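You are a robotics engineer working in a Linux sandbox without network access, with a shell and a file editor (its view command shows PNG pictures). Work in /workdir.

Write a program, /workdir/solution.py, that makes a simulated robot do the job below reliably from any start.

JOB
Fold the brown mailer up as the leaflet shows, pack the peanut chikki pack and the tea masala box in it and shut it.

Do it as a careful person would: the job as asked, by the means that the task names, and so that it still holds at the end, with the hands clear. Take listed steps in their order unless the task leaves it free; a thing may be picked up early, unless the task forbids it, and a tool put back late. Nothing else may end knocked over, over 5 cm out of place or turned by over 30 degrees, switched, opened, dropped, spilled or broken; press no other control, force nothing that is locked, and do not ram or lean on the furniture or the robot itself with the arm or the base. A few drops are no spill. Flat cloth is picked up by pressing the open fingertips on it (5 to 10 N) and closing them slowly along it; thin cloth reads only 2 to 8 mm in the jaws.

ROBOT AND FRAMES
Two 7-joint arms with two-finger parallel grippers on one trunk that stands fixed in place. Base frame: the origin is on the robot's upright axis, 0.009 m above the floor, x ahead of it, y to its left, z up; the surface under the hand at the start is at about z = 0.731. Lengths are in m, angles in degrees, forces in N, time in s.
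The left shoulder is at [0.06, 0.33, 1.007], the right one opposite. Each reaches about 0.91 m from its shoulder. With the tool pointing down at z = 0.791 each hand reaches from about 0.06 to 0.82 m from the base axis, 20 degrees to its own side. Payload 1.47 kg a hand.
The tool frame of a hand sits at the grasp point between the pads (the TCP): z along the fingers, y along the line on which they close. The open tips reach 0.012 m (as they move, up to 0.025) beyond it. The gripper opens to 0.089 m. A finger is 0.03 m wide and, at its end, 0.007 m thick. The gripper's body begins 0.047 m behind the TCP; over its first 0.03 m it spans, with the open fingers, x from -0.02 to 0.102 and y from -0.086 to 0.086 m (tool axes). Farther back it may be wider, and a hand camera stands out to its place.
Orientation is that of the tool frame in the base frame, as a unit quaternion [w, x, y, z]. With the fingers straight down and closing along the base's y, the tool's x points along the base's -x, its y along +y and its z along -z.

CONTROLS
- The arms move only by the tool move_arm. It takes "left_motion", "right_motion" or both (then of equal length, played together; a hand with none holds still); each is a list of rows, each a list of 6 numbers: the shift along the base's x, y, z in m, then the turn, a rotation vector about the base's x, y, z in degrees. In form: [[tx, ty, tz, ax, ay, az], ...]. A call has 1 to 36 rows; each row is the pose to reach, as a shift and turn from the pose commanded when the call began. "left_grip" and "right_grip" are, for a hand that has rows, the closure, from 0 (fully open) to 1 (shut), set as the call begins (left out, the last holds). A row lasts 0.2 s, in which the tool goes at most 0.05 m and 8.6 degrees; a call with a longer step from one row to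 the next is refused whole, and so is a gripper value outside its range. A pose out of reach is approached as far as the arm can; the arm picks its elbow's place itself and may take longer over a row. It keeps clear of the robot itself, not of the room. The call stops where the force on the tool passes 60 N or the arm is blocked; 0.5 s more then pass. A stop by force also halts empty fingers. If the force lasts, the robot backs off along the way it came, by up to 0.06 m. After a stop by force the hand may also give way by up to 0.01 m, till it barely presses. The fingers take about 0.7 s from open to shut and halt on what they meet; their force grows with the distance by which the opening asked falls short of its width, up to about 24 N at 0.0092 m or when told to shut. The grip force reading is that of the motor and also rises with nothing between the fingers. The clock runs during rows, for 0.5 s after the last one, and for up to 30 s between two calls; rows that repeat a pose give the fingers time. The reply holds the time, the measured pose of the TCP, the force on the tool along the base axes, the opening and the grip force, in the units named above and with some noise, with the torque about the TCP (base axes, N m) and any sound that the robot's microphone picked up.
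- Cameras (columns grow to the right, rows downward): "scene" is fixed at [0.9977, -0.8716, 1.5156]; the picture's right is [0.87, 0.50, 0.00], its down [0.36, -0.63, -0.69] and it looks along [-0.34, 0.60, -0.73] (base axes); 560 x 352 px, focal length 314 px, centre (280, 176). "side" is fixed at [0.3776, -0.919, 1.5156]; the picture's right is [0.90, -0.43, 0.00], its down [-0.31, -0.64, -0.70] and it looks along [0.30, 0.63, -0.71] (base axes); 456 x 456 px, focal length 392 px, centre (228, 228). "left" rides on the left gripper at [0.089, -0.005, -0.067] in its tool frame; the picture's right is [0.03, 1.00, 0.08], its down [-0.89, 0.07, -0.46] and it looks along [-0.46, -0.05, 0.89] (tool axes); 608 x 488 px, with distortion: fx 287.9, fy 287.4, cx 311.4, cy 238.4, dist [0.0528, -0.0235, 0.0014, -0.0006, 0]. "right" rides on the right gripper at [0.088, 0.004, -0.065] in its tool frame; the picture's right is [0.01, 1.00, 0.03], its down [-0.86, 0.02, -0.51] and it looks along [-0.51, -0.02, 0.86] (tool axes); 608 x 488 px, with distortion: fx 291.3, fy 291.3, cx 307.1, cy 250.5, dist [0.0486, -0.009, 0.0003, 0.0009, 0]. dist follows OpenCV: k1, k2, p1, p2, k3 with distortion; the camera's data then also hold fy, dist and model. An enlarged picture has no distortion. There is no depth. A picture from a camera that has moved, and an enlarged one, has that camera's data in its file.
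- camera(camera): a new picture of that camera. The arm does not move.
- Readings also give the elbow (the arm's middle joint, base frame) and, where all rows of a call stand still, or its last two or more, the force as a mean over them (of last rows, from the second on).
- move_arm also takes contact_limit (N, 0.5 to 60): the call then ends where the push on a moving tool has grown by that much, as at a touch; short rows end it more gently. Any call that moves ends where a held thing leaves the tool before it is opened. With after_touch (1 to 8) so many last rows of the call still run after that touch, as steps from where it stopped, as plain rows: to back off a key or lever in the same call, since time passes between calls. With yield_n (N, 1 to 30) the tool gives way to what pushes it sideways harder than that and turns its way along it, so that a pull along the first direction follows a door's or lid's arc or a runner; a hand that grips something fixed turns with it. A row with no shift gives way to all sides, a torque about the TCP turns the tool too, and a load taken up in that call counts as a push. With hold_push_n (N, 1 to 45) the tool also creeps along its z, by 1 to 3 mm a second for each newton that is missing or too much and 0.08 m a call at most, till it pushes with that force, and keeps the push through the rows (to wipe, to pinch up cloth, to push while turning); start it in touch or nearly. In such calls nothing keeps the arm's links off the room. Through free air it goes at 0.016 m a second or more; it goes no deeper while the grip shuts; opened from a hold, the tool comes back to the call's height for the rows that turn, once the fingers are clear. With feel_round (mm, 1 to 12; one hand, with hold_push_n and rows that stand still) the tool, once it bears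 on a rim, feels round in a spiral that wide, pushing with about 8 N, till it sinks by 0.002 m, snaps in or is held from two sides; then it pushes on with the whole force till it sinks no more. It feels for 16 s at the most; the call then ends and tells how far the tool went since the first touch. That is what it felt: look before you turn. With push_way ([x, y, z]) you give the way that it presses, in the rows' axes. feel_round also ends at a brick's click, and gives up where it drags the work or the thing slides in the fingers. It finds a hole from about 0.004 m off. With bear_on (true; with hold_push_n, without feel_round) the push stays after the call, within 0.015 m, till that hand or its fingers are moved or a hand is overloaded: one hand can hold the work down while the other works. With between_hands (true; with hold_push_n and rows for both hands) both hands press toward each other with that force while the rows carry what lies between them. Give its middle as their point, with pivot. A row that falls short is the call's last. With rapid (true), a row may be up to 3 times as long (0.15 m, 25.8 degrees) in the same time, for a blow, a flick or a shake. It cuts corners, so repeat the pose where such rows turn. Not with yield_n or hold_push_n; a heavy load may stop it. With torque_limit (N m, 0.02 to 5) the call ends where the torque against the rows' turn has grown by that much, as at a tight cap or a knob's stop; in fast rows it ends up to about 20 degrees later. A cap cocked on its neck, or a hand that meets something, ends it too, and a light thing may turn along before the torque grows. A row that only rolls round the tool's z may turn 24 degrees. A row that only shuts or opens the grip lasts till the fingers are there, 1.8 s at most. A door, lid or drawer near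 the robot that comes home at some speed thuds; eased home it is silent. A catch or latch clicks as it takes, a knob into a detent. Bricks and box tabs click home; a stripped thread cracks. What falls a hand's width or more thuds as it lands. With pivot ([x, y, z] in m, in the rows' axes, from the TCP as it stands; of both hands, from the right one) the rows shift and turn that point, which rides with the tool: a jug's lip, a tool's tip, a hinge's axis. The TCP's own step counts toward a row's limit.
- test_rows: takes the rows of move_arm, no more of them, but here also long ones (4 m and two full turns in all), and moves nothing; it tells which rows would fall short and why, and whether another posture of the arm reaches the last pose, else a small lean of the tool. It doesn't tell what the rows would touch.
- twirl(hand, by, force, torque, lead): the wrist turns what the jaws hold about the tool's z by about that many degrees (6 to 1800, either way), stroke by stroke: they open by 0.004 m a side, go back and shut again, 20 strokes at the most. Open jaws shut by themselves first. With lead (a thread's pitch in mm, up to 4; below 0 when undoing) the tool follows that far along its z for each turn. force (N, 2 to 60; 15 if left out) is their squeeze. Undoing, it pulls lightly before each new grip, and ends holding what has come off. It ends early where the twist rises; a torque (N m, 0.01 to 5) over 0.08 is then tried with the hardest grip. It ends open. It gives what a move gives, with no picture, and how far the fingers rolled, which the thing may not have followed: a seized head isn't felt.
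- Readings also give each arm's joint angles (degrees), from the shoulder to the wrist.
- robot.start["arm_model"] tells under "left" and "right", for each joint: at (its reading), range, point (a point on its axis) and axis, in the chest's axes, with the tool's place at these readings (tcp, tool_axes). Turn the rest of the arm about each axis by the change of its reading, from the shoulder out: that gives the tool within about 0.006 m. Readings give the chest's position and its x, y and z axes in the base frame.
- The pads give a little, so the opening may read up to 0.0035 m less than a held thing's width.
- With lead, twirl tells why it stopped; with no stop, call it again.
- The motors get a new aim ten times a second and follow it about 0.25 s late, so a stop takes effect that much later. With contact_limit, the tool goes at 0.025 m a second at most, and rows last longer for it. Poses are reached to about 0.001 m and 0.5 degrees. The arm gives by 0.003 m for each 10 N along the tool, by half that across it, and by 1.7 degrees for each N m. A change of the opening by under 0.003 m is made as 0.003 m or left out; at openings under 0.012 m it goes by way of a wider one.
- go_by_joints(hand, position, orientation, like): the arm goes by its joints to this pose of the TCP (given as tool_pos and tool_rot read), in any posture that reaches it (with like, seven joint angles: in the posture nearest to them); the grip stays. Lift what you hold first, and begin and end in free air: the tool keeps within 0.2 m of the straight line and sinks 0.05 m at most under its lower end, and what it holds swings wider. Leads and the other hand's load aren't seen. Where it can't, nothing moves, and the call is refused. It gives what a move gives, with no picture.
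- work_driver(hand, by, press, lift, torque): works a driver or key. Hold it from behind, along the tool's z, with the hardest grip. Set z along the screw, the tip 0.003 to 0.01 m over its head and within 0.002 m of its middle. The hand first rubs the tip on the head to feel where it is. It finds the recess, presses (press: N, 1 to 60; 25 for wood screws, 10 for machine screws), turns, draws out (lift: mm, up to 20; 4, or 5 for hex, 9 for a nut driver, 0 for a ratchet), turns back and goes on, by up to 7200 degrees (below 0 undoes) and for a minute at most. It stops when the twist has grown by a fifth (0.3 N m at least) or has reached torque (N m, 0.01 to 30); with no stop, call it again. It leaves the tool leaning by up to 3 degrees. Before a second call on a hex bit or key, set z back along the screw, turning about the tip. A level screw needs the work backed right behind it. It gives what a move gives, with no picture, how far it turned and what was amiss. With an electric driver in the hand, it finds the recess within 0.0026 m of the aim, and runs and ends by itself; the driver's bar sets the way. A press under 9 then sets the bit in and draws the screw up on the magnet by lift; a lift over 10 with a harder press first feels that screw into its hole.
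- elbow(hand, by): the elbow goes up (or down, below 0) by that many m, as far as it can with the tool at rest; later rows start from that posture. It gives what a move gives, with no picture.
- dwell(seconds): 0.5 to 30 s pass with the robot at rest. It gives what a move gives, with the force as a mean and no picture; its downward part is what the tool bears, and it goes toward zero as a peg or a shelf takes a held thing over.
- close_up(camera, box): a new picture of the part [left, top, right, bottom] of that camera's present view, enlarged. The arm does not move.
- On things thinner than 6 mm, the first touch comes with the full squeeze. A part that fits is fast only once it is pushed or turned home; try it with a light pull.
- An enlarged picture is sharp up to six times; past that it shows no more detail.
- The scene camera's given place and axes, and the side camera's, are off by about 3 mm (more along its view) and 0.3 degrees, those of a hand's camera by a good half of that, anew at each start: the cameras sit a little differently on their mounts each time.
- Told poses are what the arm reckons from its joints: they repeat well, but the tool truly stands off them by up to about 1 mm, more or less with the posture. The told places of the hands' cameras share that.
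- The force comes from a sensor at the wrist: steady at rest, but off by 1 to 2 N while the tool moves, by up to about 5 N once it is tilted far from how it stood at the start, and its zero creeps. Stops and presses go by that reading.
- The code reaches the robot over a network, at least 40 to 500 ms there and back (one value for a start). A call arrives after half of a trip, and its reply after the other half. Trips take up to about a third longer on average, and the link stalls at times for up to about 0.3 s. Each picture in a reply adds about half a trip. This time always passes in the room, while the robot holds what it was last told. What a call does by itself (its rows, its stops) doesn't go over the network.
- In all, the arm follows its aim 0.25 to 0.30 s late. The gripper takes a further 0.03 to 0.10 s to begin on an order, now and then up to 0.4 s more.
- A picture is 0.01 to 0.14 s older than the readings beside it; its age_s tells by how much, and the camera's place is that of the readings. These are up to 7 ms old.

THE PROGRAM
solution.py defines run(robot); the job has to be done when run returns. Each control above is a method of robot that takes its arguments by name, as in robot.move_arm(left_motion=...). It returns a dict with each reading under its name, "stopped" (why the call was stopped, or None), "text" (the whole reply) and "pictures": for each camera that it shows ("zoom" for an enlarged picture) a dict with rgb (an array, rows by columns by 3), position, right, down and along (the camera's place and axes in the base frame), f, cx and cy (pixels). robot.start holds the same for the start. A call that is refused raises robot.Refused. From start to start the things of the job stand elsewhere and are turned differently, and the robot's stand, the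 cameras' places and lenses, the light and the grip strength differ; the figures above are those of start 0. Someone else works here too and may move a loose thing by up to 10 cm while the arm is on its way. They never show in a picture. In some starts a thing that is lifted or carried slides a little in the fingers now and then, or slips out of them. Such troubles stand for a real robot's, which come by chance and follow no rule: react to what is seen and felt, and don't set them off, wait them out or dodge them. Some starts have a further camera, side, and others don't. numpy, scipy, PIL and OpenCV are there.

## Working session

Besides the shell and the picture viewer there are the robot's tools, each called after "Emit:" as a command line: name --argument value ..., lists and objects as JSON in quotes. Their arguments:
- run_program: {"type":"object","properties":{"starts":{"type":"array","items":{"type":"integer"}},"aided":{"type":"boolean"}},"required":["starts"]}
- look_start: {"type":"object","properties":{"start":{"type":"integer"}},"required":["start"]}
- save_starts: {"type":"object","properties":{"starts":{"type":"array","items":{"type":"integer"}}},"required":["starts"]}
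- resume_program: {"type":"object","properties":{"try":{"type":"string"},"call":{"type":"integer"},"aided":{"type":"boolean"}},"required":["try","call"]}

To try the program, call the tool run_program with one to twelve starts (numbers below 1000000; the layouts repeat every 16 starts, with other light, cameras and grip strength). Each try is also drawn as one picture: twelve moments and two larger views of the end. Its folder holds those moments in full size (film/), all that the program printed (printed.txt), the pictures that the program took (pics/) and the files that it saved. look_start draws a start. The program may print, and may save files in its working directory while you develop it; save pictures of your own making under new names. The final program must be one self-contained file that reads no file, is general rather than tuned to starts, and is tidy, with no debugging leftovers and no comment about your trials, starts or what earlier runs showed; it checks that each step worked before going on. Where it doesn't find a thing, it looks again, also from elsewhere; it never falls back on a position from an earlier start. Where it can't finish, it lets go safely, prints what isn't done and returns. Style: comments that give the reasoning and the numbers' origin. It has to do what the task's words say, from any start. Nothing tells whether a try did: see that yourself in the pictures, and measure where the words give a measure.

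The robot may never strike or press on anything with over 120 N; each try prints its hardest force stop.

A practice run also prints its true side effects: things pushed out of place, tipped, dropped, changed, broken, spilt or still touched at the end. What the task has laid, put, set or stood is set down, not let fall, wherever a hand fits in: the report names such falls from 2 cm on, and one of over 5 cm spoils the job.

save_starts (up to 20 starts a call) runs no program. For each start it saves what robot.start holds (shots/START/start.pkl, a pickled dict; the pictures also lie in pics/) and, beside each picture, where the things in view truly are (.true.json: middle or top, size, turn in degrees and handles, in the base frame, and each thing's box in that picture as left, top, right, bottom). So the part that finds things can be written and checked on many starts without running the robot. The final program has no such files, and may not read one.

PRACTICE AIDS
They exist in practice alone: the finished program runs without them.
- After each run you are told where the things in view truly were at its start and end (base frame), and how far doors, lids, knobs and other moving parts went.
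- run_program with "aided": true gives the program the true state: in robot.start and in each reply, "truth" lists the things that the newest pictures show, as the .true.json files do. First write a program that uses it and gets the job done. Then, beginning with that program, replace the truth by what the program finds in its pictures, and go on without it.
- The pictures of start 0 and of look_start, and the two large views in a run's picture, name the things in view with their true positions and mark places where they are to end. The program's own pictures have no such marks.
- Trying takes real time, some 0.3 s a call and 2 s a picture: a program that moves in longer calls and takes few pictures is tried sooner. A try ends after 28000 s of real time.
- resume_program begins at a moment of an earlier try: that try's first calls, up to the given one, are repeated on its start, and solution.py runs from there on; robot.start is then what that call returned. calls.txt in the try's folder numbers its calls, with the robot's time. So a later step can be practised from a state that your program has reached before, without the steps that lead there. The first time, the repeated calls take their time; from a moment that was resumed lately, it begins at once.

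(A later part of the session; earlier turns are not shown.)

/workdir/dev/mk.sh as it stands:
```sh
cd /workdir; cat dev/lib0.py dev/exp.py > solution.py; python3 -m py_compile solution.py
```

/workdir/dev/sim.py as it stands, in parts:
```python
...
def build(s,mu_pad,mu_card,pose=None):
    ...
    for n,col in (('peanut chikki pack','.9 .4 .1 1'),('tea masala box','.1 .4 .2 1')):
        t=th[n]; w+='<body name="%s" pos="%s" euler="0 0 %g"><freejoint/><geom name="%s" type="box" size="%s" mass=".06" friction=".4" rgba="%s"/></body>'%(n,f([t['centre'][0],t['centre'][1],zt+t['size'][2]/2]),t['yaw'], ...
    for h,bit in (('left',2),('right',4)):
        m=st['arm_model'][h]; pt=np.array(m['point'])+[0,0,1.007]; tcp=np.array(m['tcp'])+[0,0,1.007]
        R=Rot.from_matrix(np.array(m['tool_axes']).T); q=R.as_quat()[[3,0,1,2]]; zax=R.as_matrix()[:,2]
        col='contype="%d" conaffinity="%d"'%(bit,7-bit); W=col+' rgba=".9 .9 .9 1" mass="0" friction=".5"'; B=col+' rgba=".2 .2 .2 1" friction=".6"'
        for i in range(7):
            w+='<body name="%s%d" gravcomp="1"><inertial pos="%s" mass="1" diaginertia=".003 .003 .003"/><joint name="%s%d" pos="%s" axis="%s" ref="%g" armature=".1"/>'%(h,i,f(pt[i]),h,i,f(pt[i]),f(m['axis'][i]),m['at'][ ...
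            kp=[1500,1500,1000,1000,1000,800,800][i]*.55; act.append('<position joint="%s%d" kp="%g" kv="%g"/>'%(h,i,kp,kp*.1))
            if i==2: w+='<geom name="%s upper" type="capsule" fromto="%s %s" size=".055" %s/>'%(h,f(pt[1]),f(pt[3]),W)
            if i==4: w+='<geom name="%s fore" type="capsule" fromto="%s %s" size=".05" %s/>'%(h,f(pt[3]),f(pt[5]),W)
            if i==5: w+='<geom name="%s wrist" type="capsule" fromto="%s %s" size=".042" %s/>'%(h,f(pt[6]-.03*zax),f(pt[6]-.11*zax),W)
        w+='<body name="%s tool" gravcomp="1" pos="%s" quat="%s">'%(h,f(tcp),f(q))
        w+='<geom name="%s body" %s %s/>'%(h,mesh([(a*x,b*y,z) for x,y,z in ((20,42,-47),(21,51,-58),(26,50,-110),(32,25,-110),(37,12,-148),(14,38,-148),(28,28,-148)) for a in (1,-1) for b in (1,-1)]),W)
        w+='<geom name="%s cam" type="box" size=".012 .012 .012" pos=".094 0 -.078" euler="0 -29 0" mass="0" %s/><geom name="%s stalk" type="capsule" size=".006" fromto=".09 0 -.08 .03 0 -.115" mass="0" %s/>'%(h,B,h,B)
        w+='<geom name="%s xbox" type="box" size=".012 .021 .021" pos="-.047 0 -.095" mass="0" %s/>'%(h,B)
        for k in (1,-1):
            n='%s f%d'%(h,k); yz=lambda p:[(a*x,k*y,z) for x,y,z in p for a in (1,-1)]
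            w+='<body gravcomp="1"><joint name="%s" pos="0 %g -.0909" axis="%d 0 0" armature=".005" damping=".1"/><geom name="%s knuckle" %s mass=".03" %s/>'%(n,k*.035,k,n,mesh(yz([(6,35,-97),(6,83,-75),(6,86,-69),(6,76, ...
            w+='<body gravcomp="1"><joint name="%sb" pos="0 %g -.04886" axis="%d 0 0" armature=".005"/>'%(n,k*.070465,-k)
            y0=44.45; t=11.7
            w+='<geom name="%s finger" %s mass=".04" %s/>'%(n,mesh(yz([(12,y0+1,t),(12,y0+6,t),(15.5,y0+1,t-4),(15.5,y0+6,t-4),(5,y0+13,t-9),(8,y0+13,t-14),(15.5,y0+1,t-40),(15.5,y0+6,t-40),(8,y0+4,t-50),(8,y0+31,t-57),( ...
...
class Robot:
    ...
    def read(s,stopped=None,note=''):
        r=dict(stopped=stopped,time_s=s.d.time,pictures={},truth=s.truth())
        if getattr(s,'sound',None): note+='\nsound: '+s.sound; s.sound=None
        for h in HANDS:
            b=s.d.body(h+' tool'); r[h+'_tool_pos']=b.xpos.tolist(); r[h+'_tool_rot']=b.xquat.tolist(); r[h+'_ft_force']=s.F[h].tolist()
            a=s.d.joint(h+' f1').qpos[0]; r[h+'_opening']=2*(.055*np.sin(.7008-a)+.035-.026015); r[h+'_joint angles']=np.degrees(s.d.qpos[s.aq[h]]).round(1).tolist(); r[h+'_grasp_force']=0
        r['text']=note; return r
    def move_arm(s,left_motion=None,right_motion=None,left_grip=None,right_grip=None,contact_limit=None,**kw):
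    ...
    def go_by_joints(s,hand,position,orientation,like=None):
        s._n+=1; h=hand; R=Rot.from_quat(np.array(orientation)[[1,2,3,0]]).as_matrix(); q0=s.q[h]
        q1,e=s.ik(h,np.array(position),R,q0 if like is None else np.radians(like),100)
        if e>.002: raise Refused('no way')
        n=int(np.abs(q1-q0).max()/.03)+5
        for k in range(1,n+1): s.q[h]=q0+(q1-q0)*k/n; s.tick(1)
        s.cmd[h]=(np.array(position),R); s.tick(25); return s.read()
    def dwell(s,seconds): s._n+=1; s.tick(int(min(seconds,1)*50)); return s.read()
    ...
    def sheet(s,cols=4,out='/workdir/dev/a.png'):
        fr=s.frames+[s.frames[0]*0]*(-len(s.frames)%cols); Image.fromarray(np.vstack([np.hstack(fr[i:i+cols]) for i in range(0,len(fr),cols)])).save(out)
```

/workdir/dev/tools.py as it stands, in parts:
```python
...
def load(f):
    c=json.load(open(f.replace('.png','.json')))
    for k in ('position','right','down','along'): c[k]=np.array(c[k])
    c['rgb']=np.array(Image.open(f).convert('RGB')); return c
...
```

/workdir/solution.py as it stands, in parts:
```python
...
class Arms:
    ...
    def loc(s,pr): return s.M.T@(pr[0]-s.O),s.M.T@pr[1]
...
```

```bash
cd /workdir
cat > dev/p1_core.py <<'E'
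import cv2
import numpy as np
from scipy.optimize import least_squares
from scipy.spatial.transform import Rotation

U, V, W = np.eye(3)


class Failed(Exception):
    """A step that could not be made to work."""


def sin(degrees):
    return np.sin(np.radians(degrees))


def cos(degrees):
    return np.cos(np.radians(degrees))


def heading(degrees):
    return np.array([cos(degrees), sin(degrees), 0.0])


def turn(axis, degrees):
    return cv2.Rodrigues(np.asarray(axis, float) * np.radians(degrees))[0]


def turn_between(start, end):
    """Rotation vector, in degrees, that takes one orientation to another."""
    return Rotation.from_matrix(end @ start.T).as_rotvec(degrees=True)


def between(*keys, every=8.0):
    """The key rows with rows filled in, so that no number changes by more than `every`."""
    keys = np.array(keys, float)
    rows = [keys[0]]
    for a, b in zip(keys, keys[1:]):
        rows += list(np.linspace(a, b, int(np.ceil(np.abs(b - a).max() / every)) + 1)[1:])
    return rows


# ---------------------------------------------------------------- the blank

CARD = 3.0


def rectangle(u0, u1, v0, v1):
    return [(u0, v0), (u1, v0), (u1, v1), (u0, v1)]


def blank_panels():
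    """name: (parent, a point of the crease, the crease's axis, outline), all on the flat blank."""
    panels = {
        'base': (None, None, None, rectangle(-54, 54, -93, 93)),
        'front wall': ('base', (-54, 0), V, [(-54, -90), (-54, 90), (-117, 90), (-117, 11), (-109, 8), (-106, 0),
                                             (-109, -8), (-117, -11), (-117, -90)]),
        'back wall': ('base', (54, 0), -V, rectangle(54, 117, -90, 90)),
        'lid': ('back wall', (117, 0), -V, rectangle(117, 221, -81, 81)),
        'lid flap': ('lid', (221, 0), -V, [(221, -77), (260, -77), (272, -71), (278, -58), (278, 58), (272, 71),
                                           (260, 77), (221, 77)]),
    }
    ear = [(57, 90), (114.5, 90), (113, 115), (99.5, 139.5), (61, 139.5), (57, 135.5)]
    wing = [(119.5, 81), (215, 81), (197, 136), (163, 136), (144, 123), (128, 106), (121, 92)]
    for side, s in (('left ', 1), ('right ', -1)):
        for name, parent, crease, outline in (
                ('front ear', 'front wall', 90, [(-u, v) for u, v in ear]),
                ('back ear', 'back wall', 90, ear),
                ('outer wall', 'base', 93, rectangle(-55.5, 55.5, 93, 156)),
                ('wall top', side + 'outer wall', 156, rectangle(-51.5, 51.5, 156, 163.3)),
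                ('inner wall', side + 'wall top', 163.3, [(-51, 163.3), (51, 163.3), (48, 223.5), (-48, 223.5)]),
                ('lid wing', 'lid', 81, wing)):
            panels[side + name] = (parent, (0, s * crease), s * U, [(u, s * v) for u, v in outline])
    return panels


PANELS = blank_panels()


def panel_place(name, folds):
    """(shift, rotation) that take a panel's flat (u, v, 0) to its mid-plane with the creases at `folds`."""
    parent, crease, axis, _ = PANELS[name]
    if parent is None:
        return W * CARD / 2, np.eye(3)
    shift, rotation = panel_place(parent, folds)
    folded = rotation @ turn(axis, folds.get(name, 0.0))
    return shift + (rotation - folded) @ (*crease, 0.0), folded


class Mailer:
    """What is known of the mailer: its frame in the robot's, and the angle of each crease."""

    def __init__(self):
        self.origin = np.zeros(3)
        self.yaw = 0.0
        self.folds = {name: 0.0 for name in PANELS if name != 'base'}

    @property
    def axes(self):
        return turn(W, self.yaw)


# ---------------------------------------------------------------- the hands

WIDEST = 88.9


def tool(camera, front=0.0, out=0.0):
    """Fingers down with the hand's camera toward the heading `camera`; then the hand leans to the front and outward."""
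    return turn(U, -out) @ turn(V, -front) @ turn(W, camera) @ np.diag([1.0, -1.0, -1.0])


def tip_z(opening):
    """How far the tips reach past the TCP: they swing on 55 mm links, from 12 mm when open to 25 mm when shut."""
    return np.sqrt(55.0 ** 2 - (opening / 2 - 9.0) ** 2) - 30.0


def put(point, rotation, local):
    """The pose that brings the tool's point `local` to `point`."""
    return np.asarray(point, float) - rotation @ local, rotation


def tips_at(point, rotation, opening=0.0):
    return put(point, rotation, (0.0, 0.0, tip_z(opening)))


def tip_on(point, normal, rotation, opening=0.0, fingers=(-1, 1)):
    """The pose in which those fingers' tips just touch a face at `point`, from the side of its normal."""
    corners = np.array([(s * x, finger * (opening / 2 + y), tip_z(opening) - back)
                        for x, y, back in ((12, 0, 0), (12, 6, 0), (15, 0, 3), (15, 6, 3), (5, 13, 9))
                        for s in (-1, 1) for finger in fingers])
    middle = np.array([0.0, np.mean(fingers) * (opening / 2 + 3), tip_z(opening)])
    standoff = ((middle - corners) @ rotation.T @ normal).max()
    return put(point + standoff * normal, rotation, middle)


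def behind(panel, spot, folds, rotation, opening=0.0, fingers=(-1, 1)):
    """The pose with the tips on a panel's outer face, at the place `spot` of the flat blank."""
    shift, axes = panel_place(panel, folds)
    return tip_on(shift + axes @ (*spot, -CARD / 2), -axes[:, 2], rotation, opening, fingers)


class Arm:
    """The kinematics of one arm, from the robot's own model of it."""

    def __init__(self, model, chest):
        self.at = np.array(model['at'])
        self.low, self.high = np.array(model['range']).T
        self.points = np.array(model['point']) * 1000 + chest
        self.axes = np.array(model['axis']) / np.linalg.norm(model['axis'], axis=1)[:, None]
        self.tcp = np.array(model['tcp']) * 1000 + chest
        self.tool = Rotation.from_matrix(np.array(model['tool_axes']).T).as_matrix()

    def forward(self, joints):
        """The TCP's position and orientation, and their Jacobians."""
        shift, rotation, points, axes = np.zeros(3), np.eye(3), [], []
        for point, axis, angle in zip(self.points, self.axes, joints - self.at):
            points.append(shift + rotation @ point)
            axes.append(rotation @ axis)
            rotation = rotation @ turn(axis, angle)
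            shift = points[-1] - rotation @ point
        tcp = shift + rotation @ self.tcp
        return tcp, rotation @ self.tool, np.cross(axes, tcp - points).T, np.transpose(axes)

    def solve(self, pose, joints):
        """The joints nearest to those given that reach a pose, and by how many mm they miss it."""
        lever = 300.0  # mm that weigh as much as a radian
        for _ in range(40):
            position, rotation, linear, angular = self.forward(joints)
            error = np.r_[(pose[0] - position) / lever, np.radians(turn_between(rotation, pose[1]))]
            if np.linalg.norm(error) * lever < 0.3:
                break
            jacobian = np.vstack([linear / lever, angular])
            step = jacobian.T @ np.linalg.solve(jacobian @ jacobian.T + 1e-3 * np.eye(6), error)
            joints = np.clip(joints + np.degrees(step) * min(1, 0.3 / np.abs(step).max()), self.low, self.high)
        return joints, np.linalg.norm(error) * lever


class Hand:
    """One hand, driven in the mailer's frame. The right one sees that frame mirrored, so each stroke
    is written once, for the left hand and the left half of the blank."""

    def __init__(self, robot, mailer, name):
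        self.robot, self.mailer, self.name = robot, mailer, name
        self.side = 1 if name == 'left' else -1
        self.mirror = np.diag([1.0, self.side, 1.0])
        self.arm = Arm(robot.start['arm_model'][name], np.array(robot.start['chest position']) * 1000)
        self.reply = robot.start
        self.target = self.measured()
        self.zero = np.zeros(3)

    def reading(self, what):
        return np.array(self.reply[f'{self.name}_{what}'], float)

    def measured(self):
        return self.reading('tool_pos') * 1000, Rotation.from_quat(np.roll(self.reading('tool_rot'), -1)).as_matrix()

    @property
    def axes(self):
        return self.mailer.axes @ self.mirror

    def to_base(self, pose):
        return self.mailer.origin + self.axes @ pose[0], self.axes @ pose[1] @ self.mirror

    def from_base(self, pose):
        return self.axes.T @ (pose[0] - self.mailer.origin), self.axes.T @ pose[1] @ self.mirror

    @property
    def aim(self):
        return self.from_base(self.target)

    @property
    def pose(self):
        return self.from_base(self.measured())

    @property
    def opening(self):
        return float(self.reading('opening')) * 1000

    @property
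    def force(self):
        """The force on the tool since the last tare."""
        return self.axes.T @ (self.reading('ft_force') - self.zero)

    def tare(self):
        self.zero = self.reading('ft_force')

    def go(self, *poses, grip=None, step=40.0, settle=0, **options):
        """Move through the poses, `step` mm a row at most, with the jaws going to `grip` mm.
        `settle` rows at the end stand still, which gives a mean force. Tells whether the move was stopped."""
        rows = [self.target]
        for end, end_rotation in map(self.to_base, poses):
            start, start_rotation = rows[-1]
            twist = turn_between(start_rotation, end_rotation)
            count = int(np.ceil(max(np.linalg.norm(end - start) / step, np.linalg.norm(twist) / 8.2, 1.0)))
            rows += [(start + (end - start) * k / count, turn(twist, k / count) @ start_rotation)
                     for k in range(1, count + 1)]
        rows = rows[1:] + rows[-1:] * settle
        if grip is not None:
            options[self.name + '_grip'] = float(np.clip(1 - grip / WIDEST, 0, 1))
        for first in range(0, len(rows), 36):
            part, (start, start_rotation) = rows[first:first + 36], self.target
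            options[self.name + '_motion'] = [np.r_[(position - start) / 1000, turn_between(start_rotation, rotation)].tolist()
                                              for position, rotation in part]
            self.reply = self.robot.move_arm(**options)
            self.target = part[-1]
            if self.reply['stopped'] or 'out of reach' in self.reply['text']:
                self.target = self.measured()
            if self.reply['stopped']:
                return True
        return False

    def shift(self, by, **options):
        position, rotation = self.aim
        return self.go((position + by, rotation), **options)

    def give(self):
        """mm that the tips give way per newton: the joint servos' stiffness (N m/rad) and the wrist's own."""
        _, rotation, linear, _ = self.arm.forward(self.reading('joint angles'))
        servos = linear @ np.diag(1e-3 / np.array([1330, 1330, 880, 880, 880, 700, 700])) @ linear.T
        return self.axes.T @ (servos + rotation @ np.diag([0.17, 0.17, 0.33]) @ rotation.T) @ self.axes

    def posture_for(self, poses):
        """Joints for the first pose from which all the poses can be passed well inside the joints' ranges.
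        The wrist cannot roll right round, so both ways round and several elbow swings are tried."""
        poses = [self.to_base(pose) for pose in poses]
        reach = poses[0][0] - self.arm.points[0]
        inward = -self.side * np.degrees(np.arctan2(reach[1], reach[0]))
        best, best_score = None, -np.inf
        for swing in (0, 35, -35, 70):
            for roll in (-110, 0, 110):
                seed = np.array([inward - swing, 20, swing, 110, 0, 90, roll], float)
                first, miss = self.arm.solve(poses[0], seed)
                joints, room = first, 25.0
                for pose in poses if miss < 1 else ():
                    joints, short = self.arm.solve(pose, joints)
                    miss = max(miss, short)
                    room = min(room, *(joints - self.arm.low), *(self.arm.high - joints))
                score = room - 10 * miss - 0.08 * abs(swing)
                if score > best_score:
                    best, best_score = first, score
            if best_score > 20:
                break
        return best

    def swing_to(self, pose, joints):
        """Go to a pose in free air by the joints."""
        position, rotation = self.to_base(pose)
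        self.reply = self.robot.go_by_joints(
            hand=self.name, position=(position / 1000).tolist(), like=joints.tolist(),
            orientation=np.roll(Rotation.from_matrix(rotation).as_quat(), 1).tolist())
        self.target = self.measured() if self.reply['stopped'] else (position, rotation)
E
python3 - <<'E'
import pickle,sys
sys.path.insert(0,'dev')
from p1_core import *
np.set_printoptions(precision=0,suppress=True,linewidth=200)
st=pickle.load(open('shots/2/start.pkl','rb')); print(list(st))
for h in ('left','right'):
    A=Arm(st['arm_model'][h],np.array([0,0,1007.]))
    for q in ([0,0,0,100,0,90,0],[30,0,0,100,0,90,0],[0,20,0,100,0,90,0],[0,0,30,100,0,90,0],[0,0,0,120,0,90,0],[0,0,0,100,0,70,30]):
        p,R,_,_=A.forward(np.array(q,float)); print(h,q,p,R[:,0]*100,R[:,2]*100)
for s in range(16):
    st=pickle.load(open('shots/%d/start.pkl'%s,'rb')); print(s,np.array(st['left_tool_pos'])*1000,np.array(st['left_joint angles']),np.array(st['right_tool_pos'])*1000,np.array(st['right_joint angles']),np.array(st['chest position'])*1000)
E
```

```text
['stopped', 'text', 'time_s', 'left_tool_pos', 'left_tool_rot', 'left_ft_force', 'left_wrist_torque', 'left_opening', 'left_grasp_force', 'left_joint angles', 'left_elbow', 'right_tool_pos', 'right_tool_rot', 'right_ft_force', 'right_wrist_torque', 'right_opening', 'right_grasp_force', 'right_joint angles', 'right_elbow', 'chest position', 'chest axes', 'pictures', 'arm_model']
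left [0, 0, 0, 100, 0, 90, 0] [ 495.  330. 1061.] [ 98.  -0. -17.] [-17.   0. -98.]
left [30, 0, 0, 100, 0, 90, 0] [ 437.  112. 1061.] [ 85. -49. -17.] [-15.   9. -98.]
left [0, 20, 0, 100, 0, 90, 0] [487. 330. 908.] [ 87.  -0. -50.] [-50.   0. -87.]
left [0, 0, 30, 100, 0, 90, 0] [ 437.  112. 1061.] [ 85. -49. -17.] [-15.   9. -98.]
left [0, 0, 0, 120, 0, 90, 0] [390. 330. 944.] [ 87.  -0. -50.] [-50.   0. -87.]
left [0, 0, 0, 100, 0, 70, 30] [ 581.  330. 1087.] [85. 50. 15.] [ 17.   0. -98.]
right [0, 0, 0, 100, 0, 90, 0] [ 495. -330. 1061.] [ 98.  -0. -17.] [-17.  -0. -98.]
right [30, 0, 0, 100, 0, 90, 0] [ 437. -112. 1061.] [ 85.  49. -17.] [-15.  -9. -98.]
right [0, 20, 0, 100, 0, 90, 0] [ 487. -330.  908.] [ 87.  -0. -50.] [-50.   0. -87.]
right [0, 0, 30, 100, 0, 90, 0] [ 437. -112. 1061.] [ 85.  49. -17.] [-15.  -9. -98.]
right [0, 0, 0, 120, 0, 90, 0] [ 390. -330.  944.] [ 87.  -0. -50.] [-50.   0. -87.]
right [0, 0, 0, 100, 0, 70, 30] [ 581. -330. 1087.] [ 85. -50.  15.] [ 17.  -0. -98.]
0 [ 435.  159. 1014.] [  50.  -14.  -23.  122.   -6.   70. -151.] [ 512. -268. 1021.] [  98.  -29.  -75.  111.  -28.   78. -150.] [  -0.   -0. 1007.]
1 [ 443.  134. 1012.] [  47.   -9.  -18.  119.   -3.   70. -150.] [ 432. -167. 1004.] [  67.  -18.  -38.  125.  -12.   70. -146.] [  -0.   -0. 1007.]
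2 [ 396.  327. 1071.] [-49. -37.  36. 125.  20.  86. 159.] [ 460.  -53. 1039.] [  30.    1.    4.  104.   -0.   75. -145.] [   0.    0. 1007.]
3 [ 348.  608. 1052.] [-38. -15.  -6. 119.  -2.  76. 137.] [ 534. -257. 1004.] [ 109.  -34.  -83.  108.  -34.   79. -145.] [   0.   -0. 1007.]
4 [ 379.   98. 1070.] [  50.  -17.  -12.  117.   -3.   80. -141.] [ 503. -275.  965.] [ 105.  -54.  -74.  118.  -51.   85. -134.] [  -0.   -0. 1007.]
5 [ 424.  185. 1046.] [  73.  -24.  -42.  121.  -16.   78. -144.] [ 428. -178. 1068.] [  66.  -20.  -36.  116.  -12.   80. -147.] [  -0.    0. 1007.]
6 [ 431.  170. 1071.] [  52.  -16.  -25.  115.   -7.   80. -150.] [ 439. -146. 1052.] [  66.  -14.  -35.  115.   -8.   77. -147.] [  -0.   -0. 1007.]
7 [ 452.   98. 1034.] [  30.   -4.    0.  111.    0.   74. -149.] [ 407. -221. 1049.] [  65.  -30.  -37.  125.  -18.   80. -146.] [  -0.    0. 1007.]
8 [450. 670. 988.] [-27.   8. -15. 104.   2.  68. 137.] [ 499. -244.  988.] [  98.  -29.  -75.  117.  -30.   73. -145.] [  -0.   -0. 1007.]
9 [ 436.  156. 1067.] [  50.  -14.  -22.  114.   -5.   79. -150.] [ 560. -256.  988.] [ 118.  -44.  -86.  103.  -44.   83. -140.] [  -0.    0. 1007.]
10 [ 435.  159. 1054.] [  51.  -14.  -23.  116.   -6.   77. -150.] [ 434. -159. 1054.] [  66.  -16.  -36.  116.  -10.   78. -147.] [  -0.   -0. 1007.]
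11 [ 439.  148. 1018.] [  48.  -12.  -20.  120.   -4.   71. -150.] [ 440. -680.  990.] [-29.   8. -14. 103.   2.  69. 136.] [  -0.   -0. 1007.]
12 [ 434.  163. 1058.] [  51.  -15.  -24.  116.   -6.   78. -150.] [ 426. -181. 1037.] [  66.  -21.  -37.  122.  -13.   76. -146.] [   0.   -0. 1007.]
13 [ 379.  572. 1071.] [-41. -15.   3. 116.   1.  80. 142.] [ 413. -210. 1078.] [  90.  -40.  -50.  117.  -29.   90. -133.] [  -0.   -0. 1007.]
14 [571. 220. 985.] [ 126.  -41.  -92.  100.  -41.   81. -139.] [ 469. -154. 1018.] [ 102.  -22.  -69.  115.  -21.   75. -140.] [  -0.   -0. 1007.]
15 [603. 283. 988.] [ 125.  -47.  -92.   93.  -47.   86. -145.] [ 432. -166. 1072.] [  66.  -18.  -35.  114.  -10.   81. -147.] [  -0.   -0. 1007.]
```

```bash
cd /workdir && python3 - <<'E'
import re
s=open('dev/p1_core.py').read()
i=s.index('    def posture_for')
s=s[:i]+'''    def bear(self, force, within):
        """Lean on what lies ahead till it pushes back with `force`. False if nothing does within so many mm."""
        size, start = np.linalg.norm(force), self.pose[0]
        for _ in range(12):
            missing = force - self.force
            if np.linalg.norm(missing) < 0.7 + 0.12 * size:
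                return True
            if np.linalg.norm(self.pose[0] - start) > within:
                break
            self.shift(-self.give() @ missing, step=4, settle=2)
        return False

    def let_up(self):
        """Take the load off the way it was put on, so that nothing is dragged."""
        self.shift(self.give() @ self.force, step=5)

    def room(self, joints, poses):
        """Degrees left to the nearest joint stop while the arm follows the poses; below 0 if it cannot."""
        least = 25.0
        for pose in poses:
            joints, miss = self.arm.solve(self.to_base(pose), joints)
            least = min(least, *(joints - self.arm.low), *(self.arm.high - joints), -miss if miss > 1 else least)
            if least < -30:
                break
        return least

    def swing_for(self, poses):
        """Go to the standby place by the joints, in a posture from which the poses can be followed.
        The wrist cannot roll right round, so both ways round and several elbow swings are tried."""
        camera = poses[0][1][:, 0]
        upright = Rotation.align_vectors([-W], [poses[0][1][:, 2]])[0].as_matrix() @ poses[0][1]
        position, rotation = self.to_base((STANDBY, upright))
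        reach = position - self.arm.points[0]
        inward = -self.side * np.degrees(np.arctan2(reach[1], reach[0]))
        postures = []
        for swing in (0, 35, -35, -70):
            for roll in (-110, 0, 110):
                joints, miss = self.arm.solve((position, rotation), np.array([inward - swing, 0, swing, 110, 0, 80, roll]))
                if miss < 1:
                    postures.append((self.room(joints, poses) - 0.1 * abs(swing), joints.tolist()))
            if postures and max(postures)[0] > 15:
                break
        self.reply = self.robot.go_by_joints(
            hand=self.name, position=(position / 1000).tolist(), like=max(postures)[1],
            orientation=np.roll(Rotation.from_matrix(rotation).as_quat(), 1).tolist())
        self.target = self.measured() if self.reply['stopped'] else (position, rotation)

    def enter(self, way_in, work=(), grip=0.0):
        """From standby along `way_in`, in a posture that also suits the poses of the `work` to come."""
        poses = [*way_in, *work]
        if self.room(self.reading('joint angles'), poses) < 12:
            self.swing_for(poses)
        if self.go(*way_in, grip=grip, settle=2):
            raise Failed(f'the {self.name} hand ran into something')
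        self.tare()

    def leave(self, *way_out):
        """Along `way_out` to the standby place."""
        rotation = (way_out[-1] if way_out else self.aim)[1]
        upright = Rotation.align_vectors([-W], [rotation[:, 2]])[0].as_matrix() @ rotation
        self.go(*way_out, (STANDBY, upright))
'''
s=s.replace("WIDEST = 88.9\n","WIDEST = 88.9\nSTANDBY = np.array([-130.0, 260.0, 230.0])\n")
s=s.replace('''def tips_at(''','''def moved(pose, by):
    return pose[0] + np.asarray(by, float), pose[1]


def tips_at(''')
open('dev/p1_core.py','w').write(s)
E
cat > dev/p3_job.py <<'E'


# ---------------------------------------------------------------- holding the blank

@contextmanager
def holding(hand, way_in, grip, force):
    """The hand presses down at the end of `way_in` while the other one works."""
    hand.enter(way_in, grip=grip)
    if not (hand.bear(3 * W, within=12) and hand.bear(force * W, within=6)):
        raise Failed('the mailer could not be held down')
    yield
    hand.let_up()
    hand.leave(*way_in[::-1])


def holding_floor(hand):
    grip = tool(90, out=12)
    return holding(hand, [tips_at(p, grip) for p in ((-28, 50, 120), (-28, 50, 32), (-2, 50, 22), (-2, 50, 8))], 0, 32)


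def holding_side(hand):
    grip = tool(90, out=5)
    return holding(hand, [tips_at((0, 200, w), grip, 70) for w in (80, 6)], 70, 25)


# ---------------------------------------------------------------- folding

def prise(hand, panel, edge, camera, push, spring, roll=0.0):
    """Crease a flap that lies flat on the table: a pad squeezes against its free edge and lifts it by friction."""
    out, opening = heading(camera + 90), 60.0
    grip = turn(heading(camera), -4.5) @ turn(out, -roll) @ tool(camera)

    def edge_at(angle):
        shift, axes = panel_place(panel, {panel: angle})
        return shift + axes @ (*edge, 0.0), axes

    beside = tip_on(np.array([*edge, 0.0]) + 7 * out, W, grip, opening, [-1])
    hand.enter([moved(beside, 70 * W), moved(beside, 2 * W)], grip=opening)
    down = 3 * W if hand.bear(3 * W, within=5) else 0 * W
    hand.shift(-3 * out, step=3, settle=2)
    if not hand.bear(push * out + down, within=8):
        raise Failed(f'the edge of the {panel} was not felt')
    start, give = hand.aim[0] + hand.give() @ hand.force - edge_at(0)[0], hand.give()
    arc = []
    for angle in (2, *range(5, 56, 5)):
        point, axes = edge_at(angle)
        arc.append((start + point - give @ axes @ (push * out - spring * min(1, angle / 10) * W), grip))
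    hand.go(*arc, settle=2)
    lifted = hand.force[2] < 0 or hand.force @ out > 1
    return lifted


def raise_back_wall(hand):
    prise(hand, 'left lid wing', (176, 136), 0, 5.5, 1.7, roll=10)
    keys = ((0, 25, 150, 0, 8), (0, 7, 140, 0, 25), (0, 7, 126, 0, 25), (10, 12, 122, 5, 40), (20, 15, 103, 10, 50),
            (105, 15, 103, 70, 50))
    path = [behind('left lid wing', (172, v), {'back wall': wall, 'left lid wing': wing},
                   turn(V, -pitch) @ tool(0, 10, out), 60, [-1]) for wall, wing, v, pitch, out in between(*keys)]
    hand.go(*path, step=15, settle=2)
    back = path[:-10:-1]
    hand.leave(*back, moved(back[-1], (-10, 110, 40)))


def overbend_back_wall(hand, to):
    keys = ((35, 245, 110, 15, 50), (35, 245, 58, 15, 50), (100, 245, 58, 0, 50), (140, 170, 58, 0, 30), (155, 105, 40, 0, 10),
            (to, 105, 40, 0, 10))
    path = [behind('back wall', (u, v), {'back wall': wall}, tool(90, front, out)) for wall, u, v, front, out in between(*keys)]
    hand.enter([moved(path[0], (-80, 130, 60)), path[0]], path)
    hand.go(*path, step=30, settle=2)
    keys = ((to, 105, 40, 0, 10), (155, 105, 40, 0, 10), (140, 170, 58, 0, 30), (110, 245, 58, 0, 50), (70, 245, 58, 0, 50), (70, 245, 200, 0, 50))
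    hand.leave(*[behind('back wall', (u, v), {'back wall': wall}, tool(90, front, out)) for wall, u, v, front, out in between(*keys, every=12)])


def raise_front_wall(hand):
    prise(hand, 'front wall', (-117, 50), 90, 10, 2.9)
    keys = ((25, -130, 8), (6, -122, 25), (6, -106, 25), (30, -104, 35), (100, -104, 35))
    path = [behind('front wall', (u, 50), {'front wall': wall}, tool(90, front), 60, [-1]) for wall, u, front in between(*keys)]
    hand.go(*path, step=15, settle=2)
    back = path[:-9:-1]
    hand.leave(*back, moved(back[-1], (-30, 0, 20)), moved(back[-1], (-40, 0, 80)))


def overbend_front_wall(hand, to):
    keys = ((25, -130, 35), (25, -106, 35), (100, -106, 35), (to, -106, 20))
    path = [behind('front wall', (u, 35), {'front wall': wall}, tool(0, front)) for wall, u, front in between(*keys)]
    hand.enter([moved(path[0], 60 * W), path[0]], path)
    hand.go(*path, step=15, settle=2)
    back = [behind('front wall', (-106, 35), {'front wall': wall}, tool(0, 35)) for wall in range(160, 60, -15)]
    hand.leave(*back, moved(back[-1], (-30, 0, 50)))
E
sed -i 's/^import cv2/from contextlib import contextmanager\n\nimport cv2/' dev/p1_core.py
cat > dev/shim.py <<'E'


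# ================================================================ dev shim
np.set_printoptions(precision=1, suppress=True, linewidth=200)
LOG = open('log.txt', 'w')
def log(*a): print(*a, file=LOG, flush=True)
def short(n): return ''.join(w[0] for w in n.split())
import sys
class Spy:
    def __init__(s, robot):
        s.r = robot; s.Refused = robot.Refused; s.hands = {}; s.verbose = 1; s.start = dict(robot.start)
        if 'left_tool_pos' not in s.start: s.start.update(robot.dwell(seconds=.5))
        s.start.setdefault('arm_model', ARM_MODEL); s.start.setdefault('chest position', [0, 0, 1.007])
    def __getattr__(s, n): return getattr(s.r, n)
def _wrap(name):
    f = getattr(Hand, name)
    def g(self, *a, **k):
        r = f(self, *a, **k); fr = sys._getframe(1); names = []
        while fr and len(names) < 3: names.append(fr.f_code.co_name); fr = fr.f_back
        txt = [l[:150] for l in self.reply['text'].split('\n') if l and not l.startswith(('time_s', 'left_', 'right_', 'chest', 'left joints', 'right joints'))]
        hits = ''
        if getattr(self.robot.r, 'local', 0):
            hits = ' '.join('%s-%s:%.0f' % (*kk, v) for kk, v in self.robot.r.hits.items() if v > .2 and (kk[0][0] == self.name[0].upper() or kk[0][2:] not in ('finger', 'pad'))); self.robot.r.hits = {}
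        if self.robot.verbose > 1 or txt or (self.robot.verbose and 'bear' not in names and 'let_up' not in names and (hits or names[0] not in ('enter', 'leave'))):
            log('#%d' % self.robot.r._n, name if name != 'go' else '', '<'.join(n for n in names[:2] if n not in ('g', 'shift')), self.name[0], self.pose[0], 'F', self.force, 'o%.0f' % self.opening, txt or '', hits)
        return r
    setattr(Hand, name, g)
_wrap('go'); _wrap('swing_for')
def true_state(robot, mailer, cams=('scene',), tag='', take=True):
    th = {}
    for c in cams:
        for t in robot.camera(camera=c)['truth']: th[t['name'].replace('brown mailer ', '')] = t
    folds = dict(mailer.folds); folds.update({n: t['now'] for n, t in th.items() if n in folds})
    a, b = [], []
    for n, t in th.items():
        if n in folds and PANELS[n][0] == 'base' or (n in folds and ('wall' in n or n in ('lid', 'lid flap')) and abs(folds[PANELS[n][0]]) < 1 and abs(folds.get(PANELS[PANELS[n][0]][0], 0)) < 1):
            a.append(PANELS[n][1]); b.append(t['pivot'])
    if 'brown mailer' in th: a.append((0, 0)); b.append(th['brown mailer']['centre'])
    origin, yaw = mailer.origin, mailer.yaw
    if len(a) > 1:
        b = np.array(b) * 1000; za = np.array(a, float) @ [1, 1j]; zb = b[:, :2] @ [1, 1j]
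        q = ((zb - zb.mean()) * np.conj(za - za.mean())).sum(); q /= abs(q); o = zb.mean() - q * za.mean()
        origin, yaw = np.array([o.real, o.imag, mailer.origin[2] or b[:, 2].mean() - 1.5]), np.degrees(np.angle(q))
    log('  TRUTH', tag, '#%d' % robot.r._n, ' '.join('%s=%.0f' % (short(n), t['now']) for n, t in sorted(th.items()) if n in folds and abs(t['now']) > 1.5), '|', origin, '%.1f' % yaw)
    if take: mailer.origin, mailer.yaw, mailer.folds = origin, yaw, folds
    return th
def begin(robot, home=True):
    robot = Spy(robot); mailer = Mailer(); true_state(robot, mailer)
    L, R = Hand(robot, mailer, 'left'), Hand(robot, mailer, 'right')
    if home:
        for h in sorted((L, R), key=lambda h: -h.side * h.to_base((STANDBY, np.eye(3)))[0][1]): h.swing_for([(STANDBY, tool(90))])
    near, far = sorted((L, R), key=lambda h: np.linalg.norm(h.to_base((np.array([176, 136, 0]), np.eye(3)))[0] - h.arm.points[0]))
    return robot, mailer, near, far
E
python3 -c "
import pickle
print('ARM_MODEL =',pickle.load(open('shots/0/start.pkl','rb'))['arm_model'])" > dev/armmodel.py
cat > dev/exp.py <<'E'
def run(robot):
    robot, mailer, near, far = begin(robot); T = lambda t: true_state(robot, mailer, tag=t)
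    with holding_floor(far): raise_back_wall(near); T('back raised')
    with holding_side(far): overbend_back_wall(near, 168); T('back over')
    with holding_floor(far): raise_front_wall(near); T('front raised')
    with holding_side(far): overbend_front_wall(near, 168); T('front over')
E
cat > dev/mk.sh <<'E'
cd /workdir; cat dev/p1_core.py $(ls dev/p2_eyes.py 2>/dev/null) dev/p3_job.py dev/shim.py dev/armmodel.py ${1:-dev/exp.py} > solution.py; python3 -m py_compile solution.py
E
cat > dev/loc.py <<'E'
"run solution.py in my local sim: loc.py START [film t0 dt n az el] ; options k=v"
import sys,os; sys.path.insert(0,'/workdir/dev'); sys.path.insert(0,'/workdir'); os.makedirs('/tmp/loc%s'%sys.argv[1],exist_ok=True); os.chdir('/tmp/loc%s'%sys.argv[1])
import sim, solution, traceback
kw={a.split('=')[0]:eval(a.split('=')[1]) for a in sys.argv[2:] if '=' in a}; film=kw.pop('film',None); quiet=kw.pop('q',0); since=kw.pop('since',0)
r=sim.Robot(int(sys.argv[1]),**kw)
if film:
    mv=r.move_arm
    def move(**k):
        r.film=[r.d.time+film[2]*.5,film[2],str(r._n+1),*film[3:]] if film[0]<=r._n+1<=film[1] else None
        return mv(**k)
    r.move_arm=move
try: solution.run(r)
except Exception: traceback.print_exc(limit=-2)
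for l in open('log.txt'):
    if l[0]=='#' and (int(l[1:].split()[0])<since or quiet and not any(x in l for x in ('reach','stopped','.knuckle','.body','.cam','.xbox','.stalk','.wrist','.fore','.upper'))): continue
    print(l.rstrip()[:230])
print('t',r.d.time)
if r.frames: r.frames=r.frames[:20]; r.sheet(4)
E
sh dev/mk.sh; time python3 dev/loc.py 2
```

```text
  TRUTH  #1  | [557. 119. 750.] -4.0
#2 swing_for begin<run l [-130.  260.  230.] F [0. 0. 0.] o89
#3 swing_for begin<run r [-130.  260.  230.] F [0. 0. 0.] o89
t 21.859999999998763Traceback (most recent call last):
    return next(self.gen)
  File "/workdir/solution.py", line 340, in holding
    raise Failed('the mailer could not be held down')
solution.Failed: the mailer could not be held down

real	0m4.584s
user	0m4.615s
sys	0m0.115s
```

```bash
cd /workdir && sed -i 's/s.verbose = 1;/s.verbose = getattr(robot, "verbose", 1);/' dev/shim.py && sed -i "s/^r=sim.Robot(int(sys.argv\[1\]),\*\*kw)/v=kw.pop('v',1); r=sim.Robot(int(sys.argv[1]),**kw); r.verbose=v/" dev/loc.py && sh dev/mk.sh; python3 dev/loc.py 2 v=2
```

```text
  TRUTH  #1  | [557. 119. 750.] -4.0
#2 swing_for begin<run l [-130.  260.  230.] F [0. 0. 0.] o89
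#3 swing_for begin<run r [-130.  260.  230.] F [0. 0. 0.] o89
#4  enter<holding r [-2.  55.  31.7] F [0. 0. 0.] o0
#5  bear r [-2.7 55.6 29.3] F [0. 0. 0.] o-0
#6  bear r [-2.6 55.5 28.9] F [-1.2  1.2  4. ] o0  R.finger-base:5
#7  bear r [-2.9 55.6 28.9] F [ 0.5 -0.6  1.7] o-0  R.finger-base:4
#8  bear r [-2.7 55.6 28.9] F [-1.2  1.3  4.7] o0  R.finger-base:5
#9  bear r [-3.1 55.9 28.9] F [ 0.5 -0.6  1.7] o-0  R.finger-base:5
#10  bear r [-3.  55.9 28.9] F [-1.3  1.4  4.8] o0  R.finger-base:5
#11  bear r [-3.4 56.2 28.9] F [ 0.5 -0.6  1.7] o-0  R.finger-base:6
#12  bear r [-3.3 56.2 28.9] F [-1.3  1.3  4.7] o0  R.finger-base:5
#13  bear r [-3.7 56.5 28.9] F [ 0.5 -0.6  1.7] o-0  R.finger-base:4
#14  bear r [-3.6 56.5 28.9] F [-1.3  1.4  4.8] o0  R.finger-base:5
#15  bear r [-4.  56.8 28.9] F [ 0.5 -0.6  1.6] o-0  R.finger-base:4
#16  bear r [-3.9 56.8 28.9] F [-1.3  1.4  4.8] o0  R.finger-base:5
t 21.859999999998763Traceback (most recent call last):
    return next(self.gen)
  File "/workdir/solution.py", line 340, in holding
    raise Failed('the mailer could not be held down')
solution.Failed: the mailer could not be held down
```

```bash
cd /workdir && python3 - <<'E'
s=open('dev/sim.py').read()
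s=s.replace("[i]*.55;","[i]*.88;")
s=s.replace("""pos="%s" quat="%s">'%(h,f(tcp),f(q))\n""","""pos="%s" quat="%s"><inertial pos="0 0 0" mass="1" diaginertia=".003 .003 .003"/>'%(h,f(tcp),f(q))
        for a,k in zip(np.eye(3),(5900,5900,3000)): w+='<joint type="slide" axis="%s" stiffness="%g" damping="%g"/>'%(f(a),k,k*.05)
        for a in np.eye(3): w+='<joint axis="%s" stiffness="34" damping="2"/>'%f(a)\n""")
open('dev/sim.py','w').write(s)
s=open('dev/p1_core.py').read()
s=s.replace("if np.linalg.norm(missing) < 0.7 + 0.12 * size:","if abs(missing @ force) / size < 0.8 + 0.1 * size:").replace("self.shift(-self.give() @ missing, step=4","self.shift(-0.9 * self.give() @ missing, step=4")
open('dev/p1_core.py','w').write(s)
E
sh dev/mk.sh; python3 dev/loc.py 2
```

```text
  TRUTH  #1  | [557. 119. 750.] -4.0
#2 swing_for begin<run l [-130.  260.  230.] F [0. 0. 0.] o89
#3 swing_for begin<run r [-130.  260.  230.] F [0. 0. 0.] o89
#11  prise l [171.6 110.3  24.8] F [-0.   1.5  2.6] o60  L.finger-table:4
#14  prise<raise_back_wall l [170.   79.1  66.6] F [0. 0. 0.] o60  L.finger-table:2 L.pad-llw:5 L.finger-llw:1
#16  raise_back_wall<run l [ -6.7 101.3 126.1] F [ 2.2  1.1 -1.3] o60  L.finger-table:13 L.pad-llw:5
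#17  leave<raise_back_wall l [-129.9  260.   230. ] F [0. 0. 0.] o60  L.pad-llw:4
  TRUTH back raised #18 bw=35 llw=28 | [557.8 118.4 750. ] -4.5
#30  overbend_back_wall<run l [ 9.3 44.1 62.4] F [-11.9   2.4  35.7] o-4  L.pad-lf:6 L.finger-lf:4 L.finger-lid:38
#32  leave<overbend_back_wall l [-129.9  260.   230. ] F [0. 0. 0.] o-0  L.finger-lid:38 L.pad-lid:2 L.finger-lf:1
  TRUTH back over #33 bw=71 llw=24 l=34 lf=-4 | [579.4 112.  750. ] -10.5
#44  prise l [-91.9  50.1  23. ] F [-2.1  0.   3.6] o61  L.finger-table:3
t 100.23999999994778Traceback (most recent call last):
  File "/workdir/solution.py", line 405, in raise_front_wall
    prise(hand, 'front wall', (-117, 50), 90, 10, 2.9)
    ~~~~~^^^^^^^^^^^^^^^^^^^^^^^^^^^^^^^^^^^^^^^^^^^^^
  File "/workdir/solution.py", line 372, in prise
    raise Failed(f'the edge of the {panel} was not felt')
solution.Failed: the edge of the front wall was not felt
```

```bash
cd /workdir && python3 dev/loc.py 2 "film=(14,16,0.75,100,15,.9,(.09,0,.08))" q=1 >/dev/null 2>&1; python3 -c "
from PIL import Image
i=Image.open('dev/a.png'); print(i.size); i.resize((i.width*3//4,i.height*3//4),Image.LANCZOS).save('dev/a.png')"
```

```text
(1600, 1280)
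```

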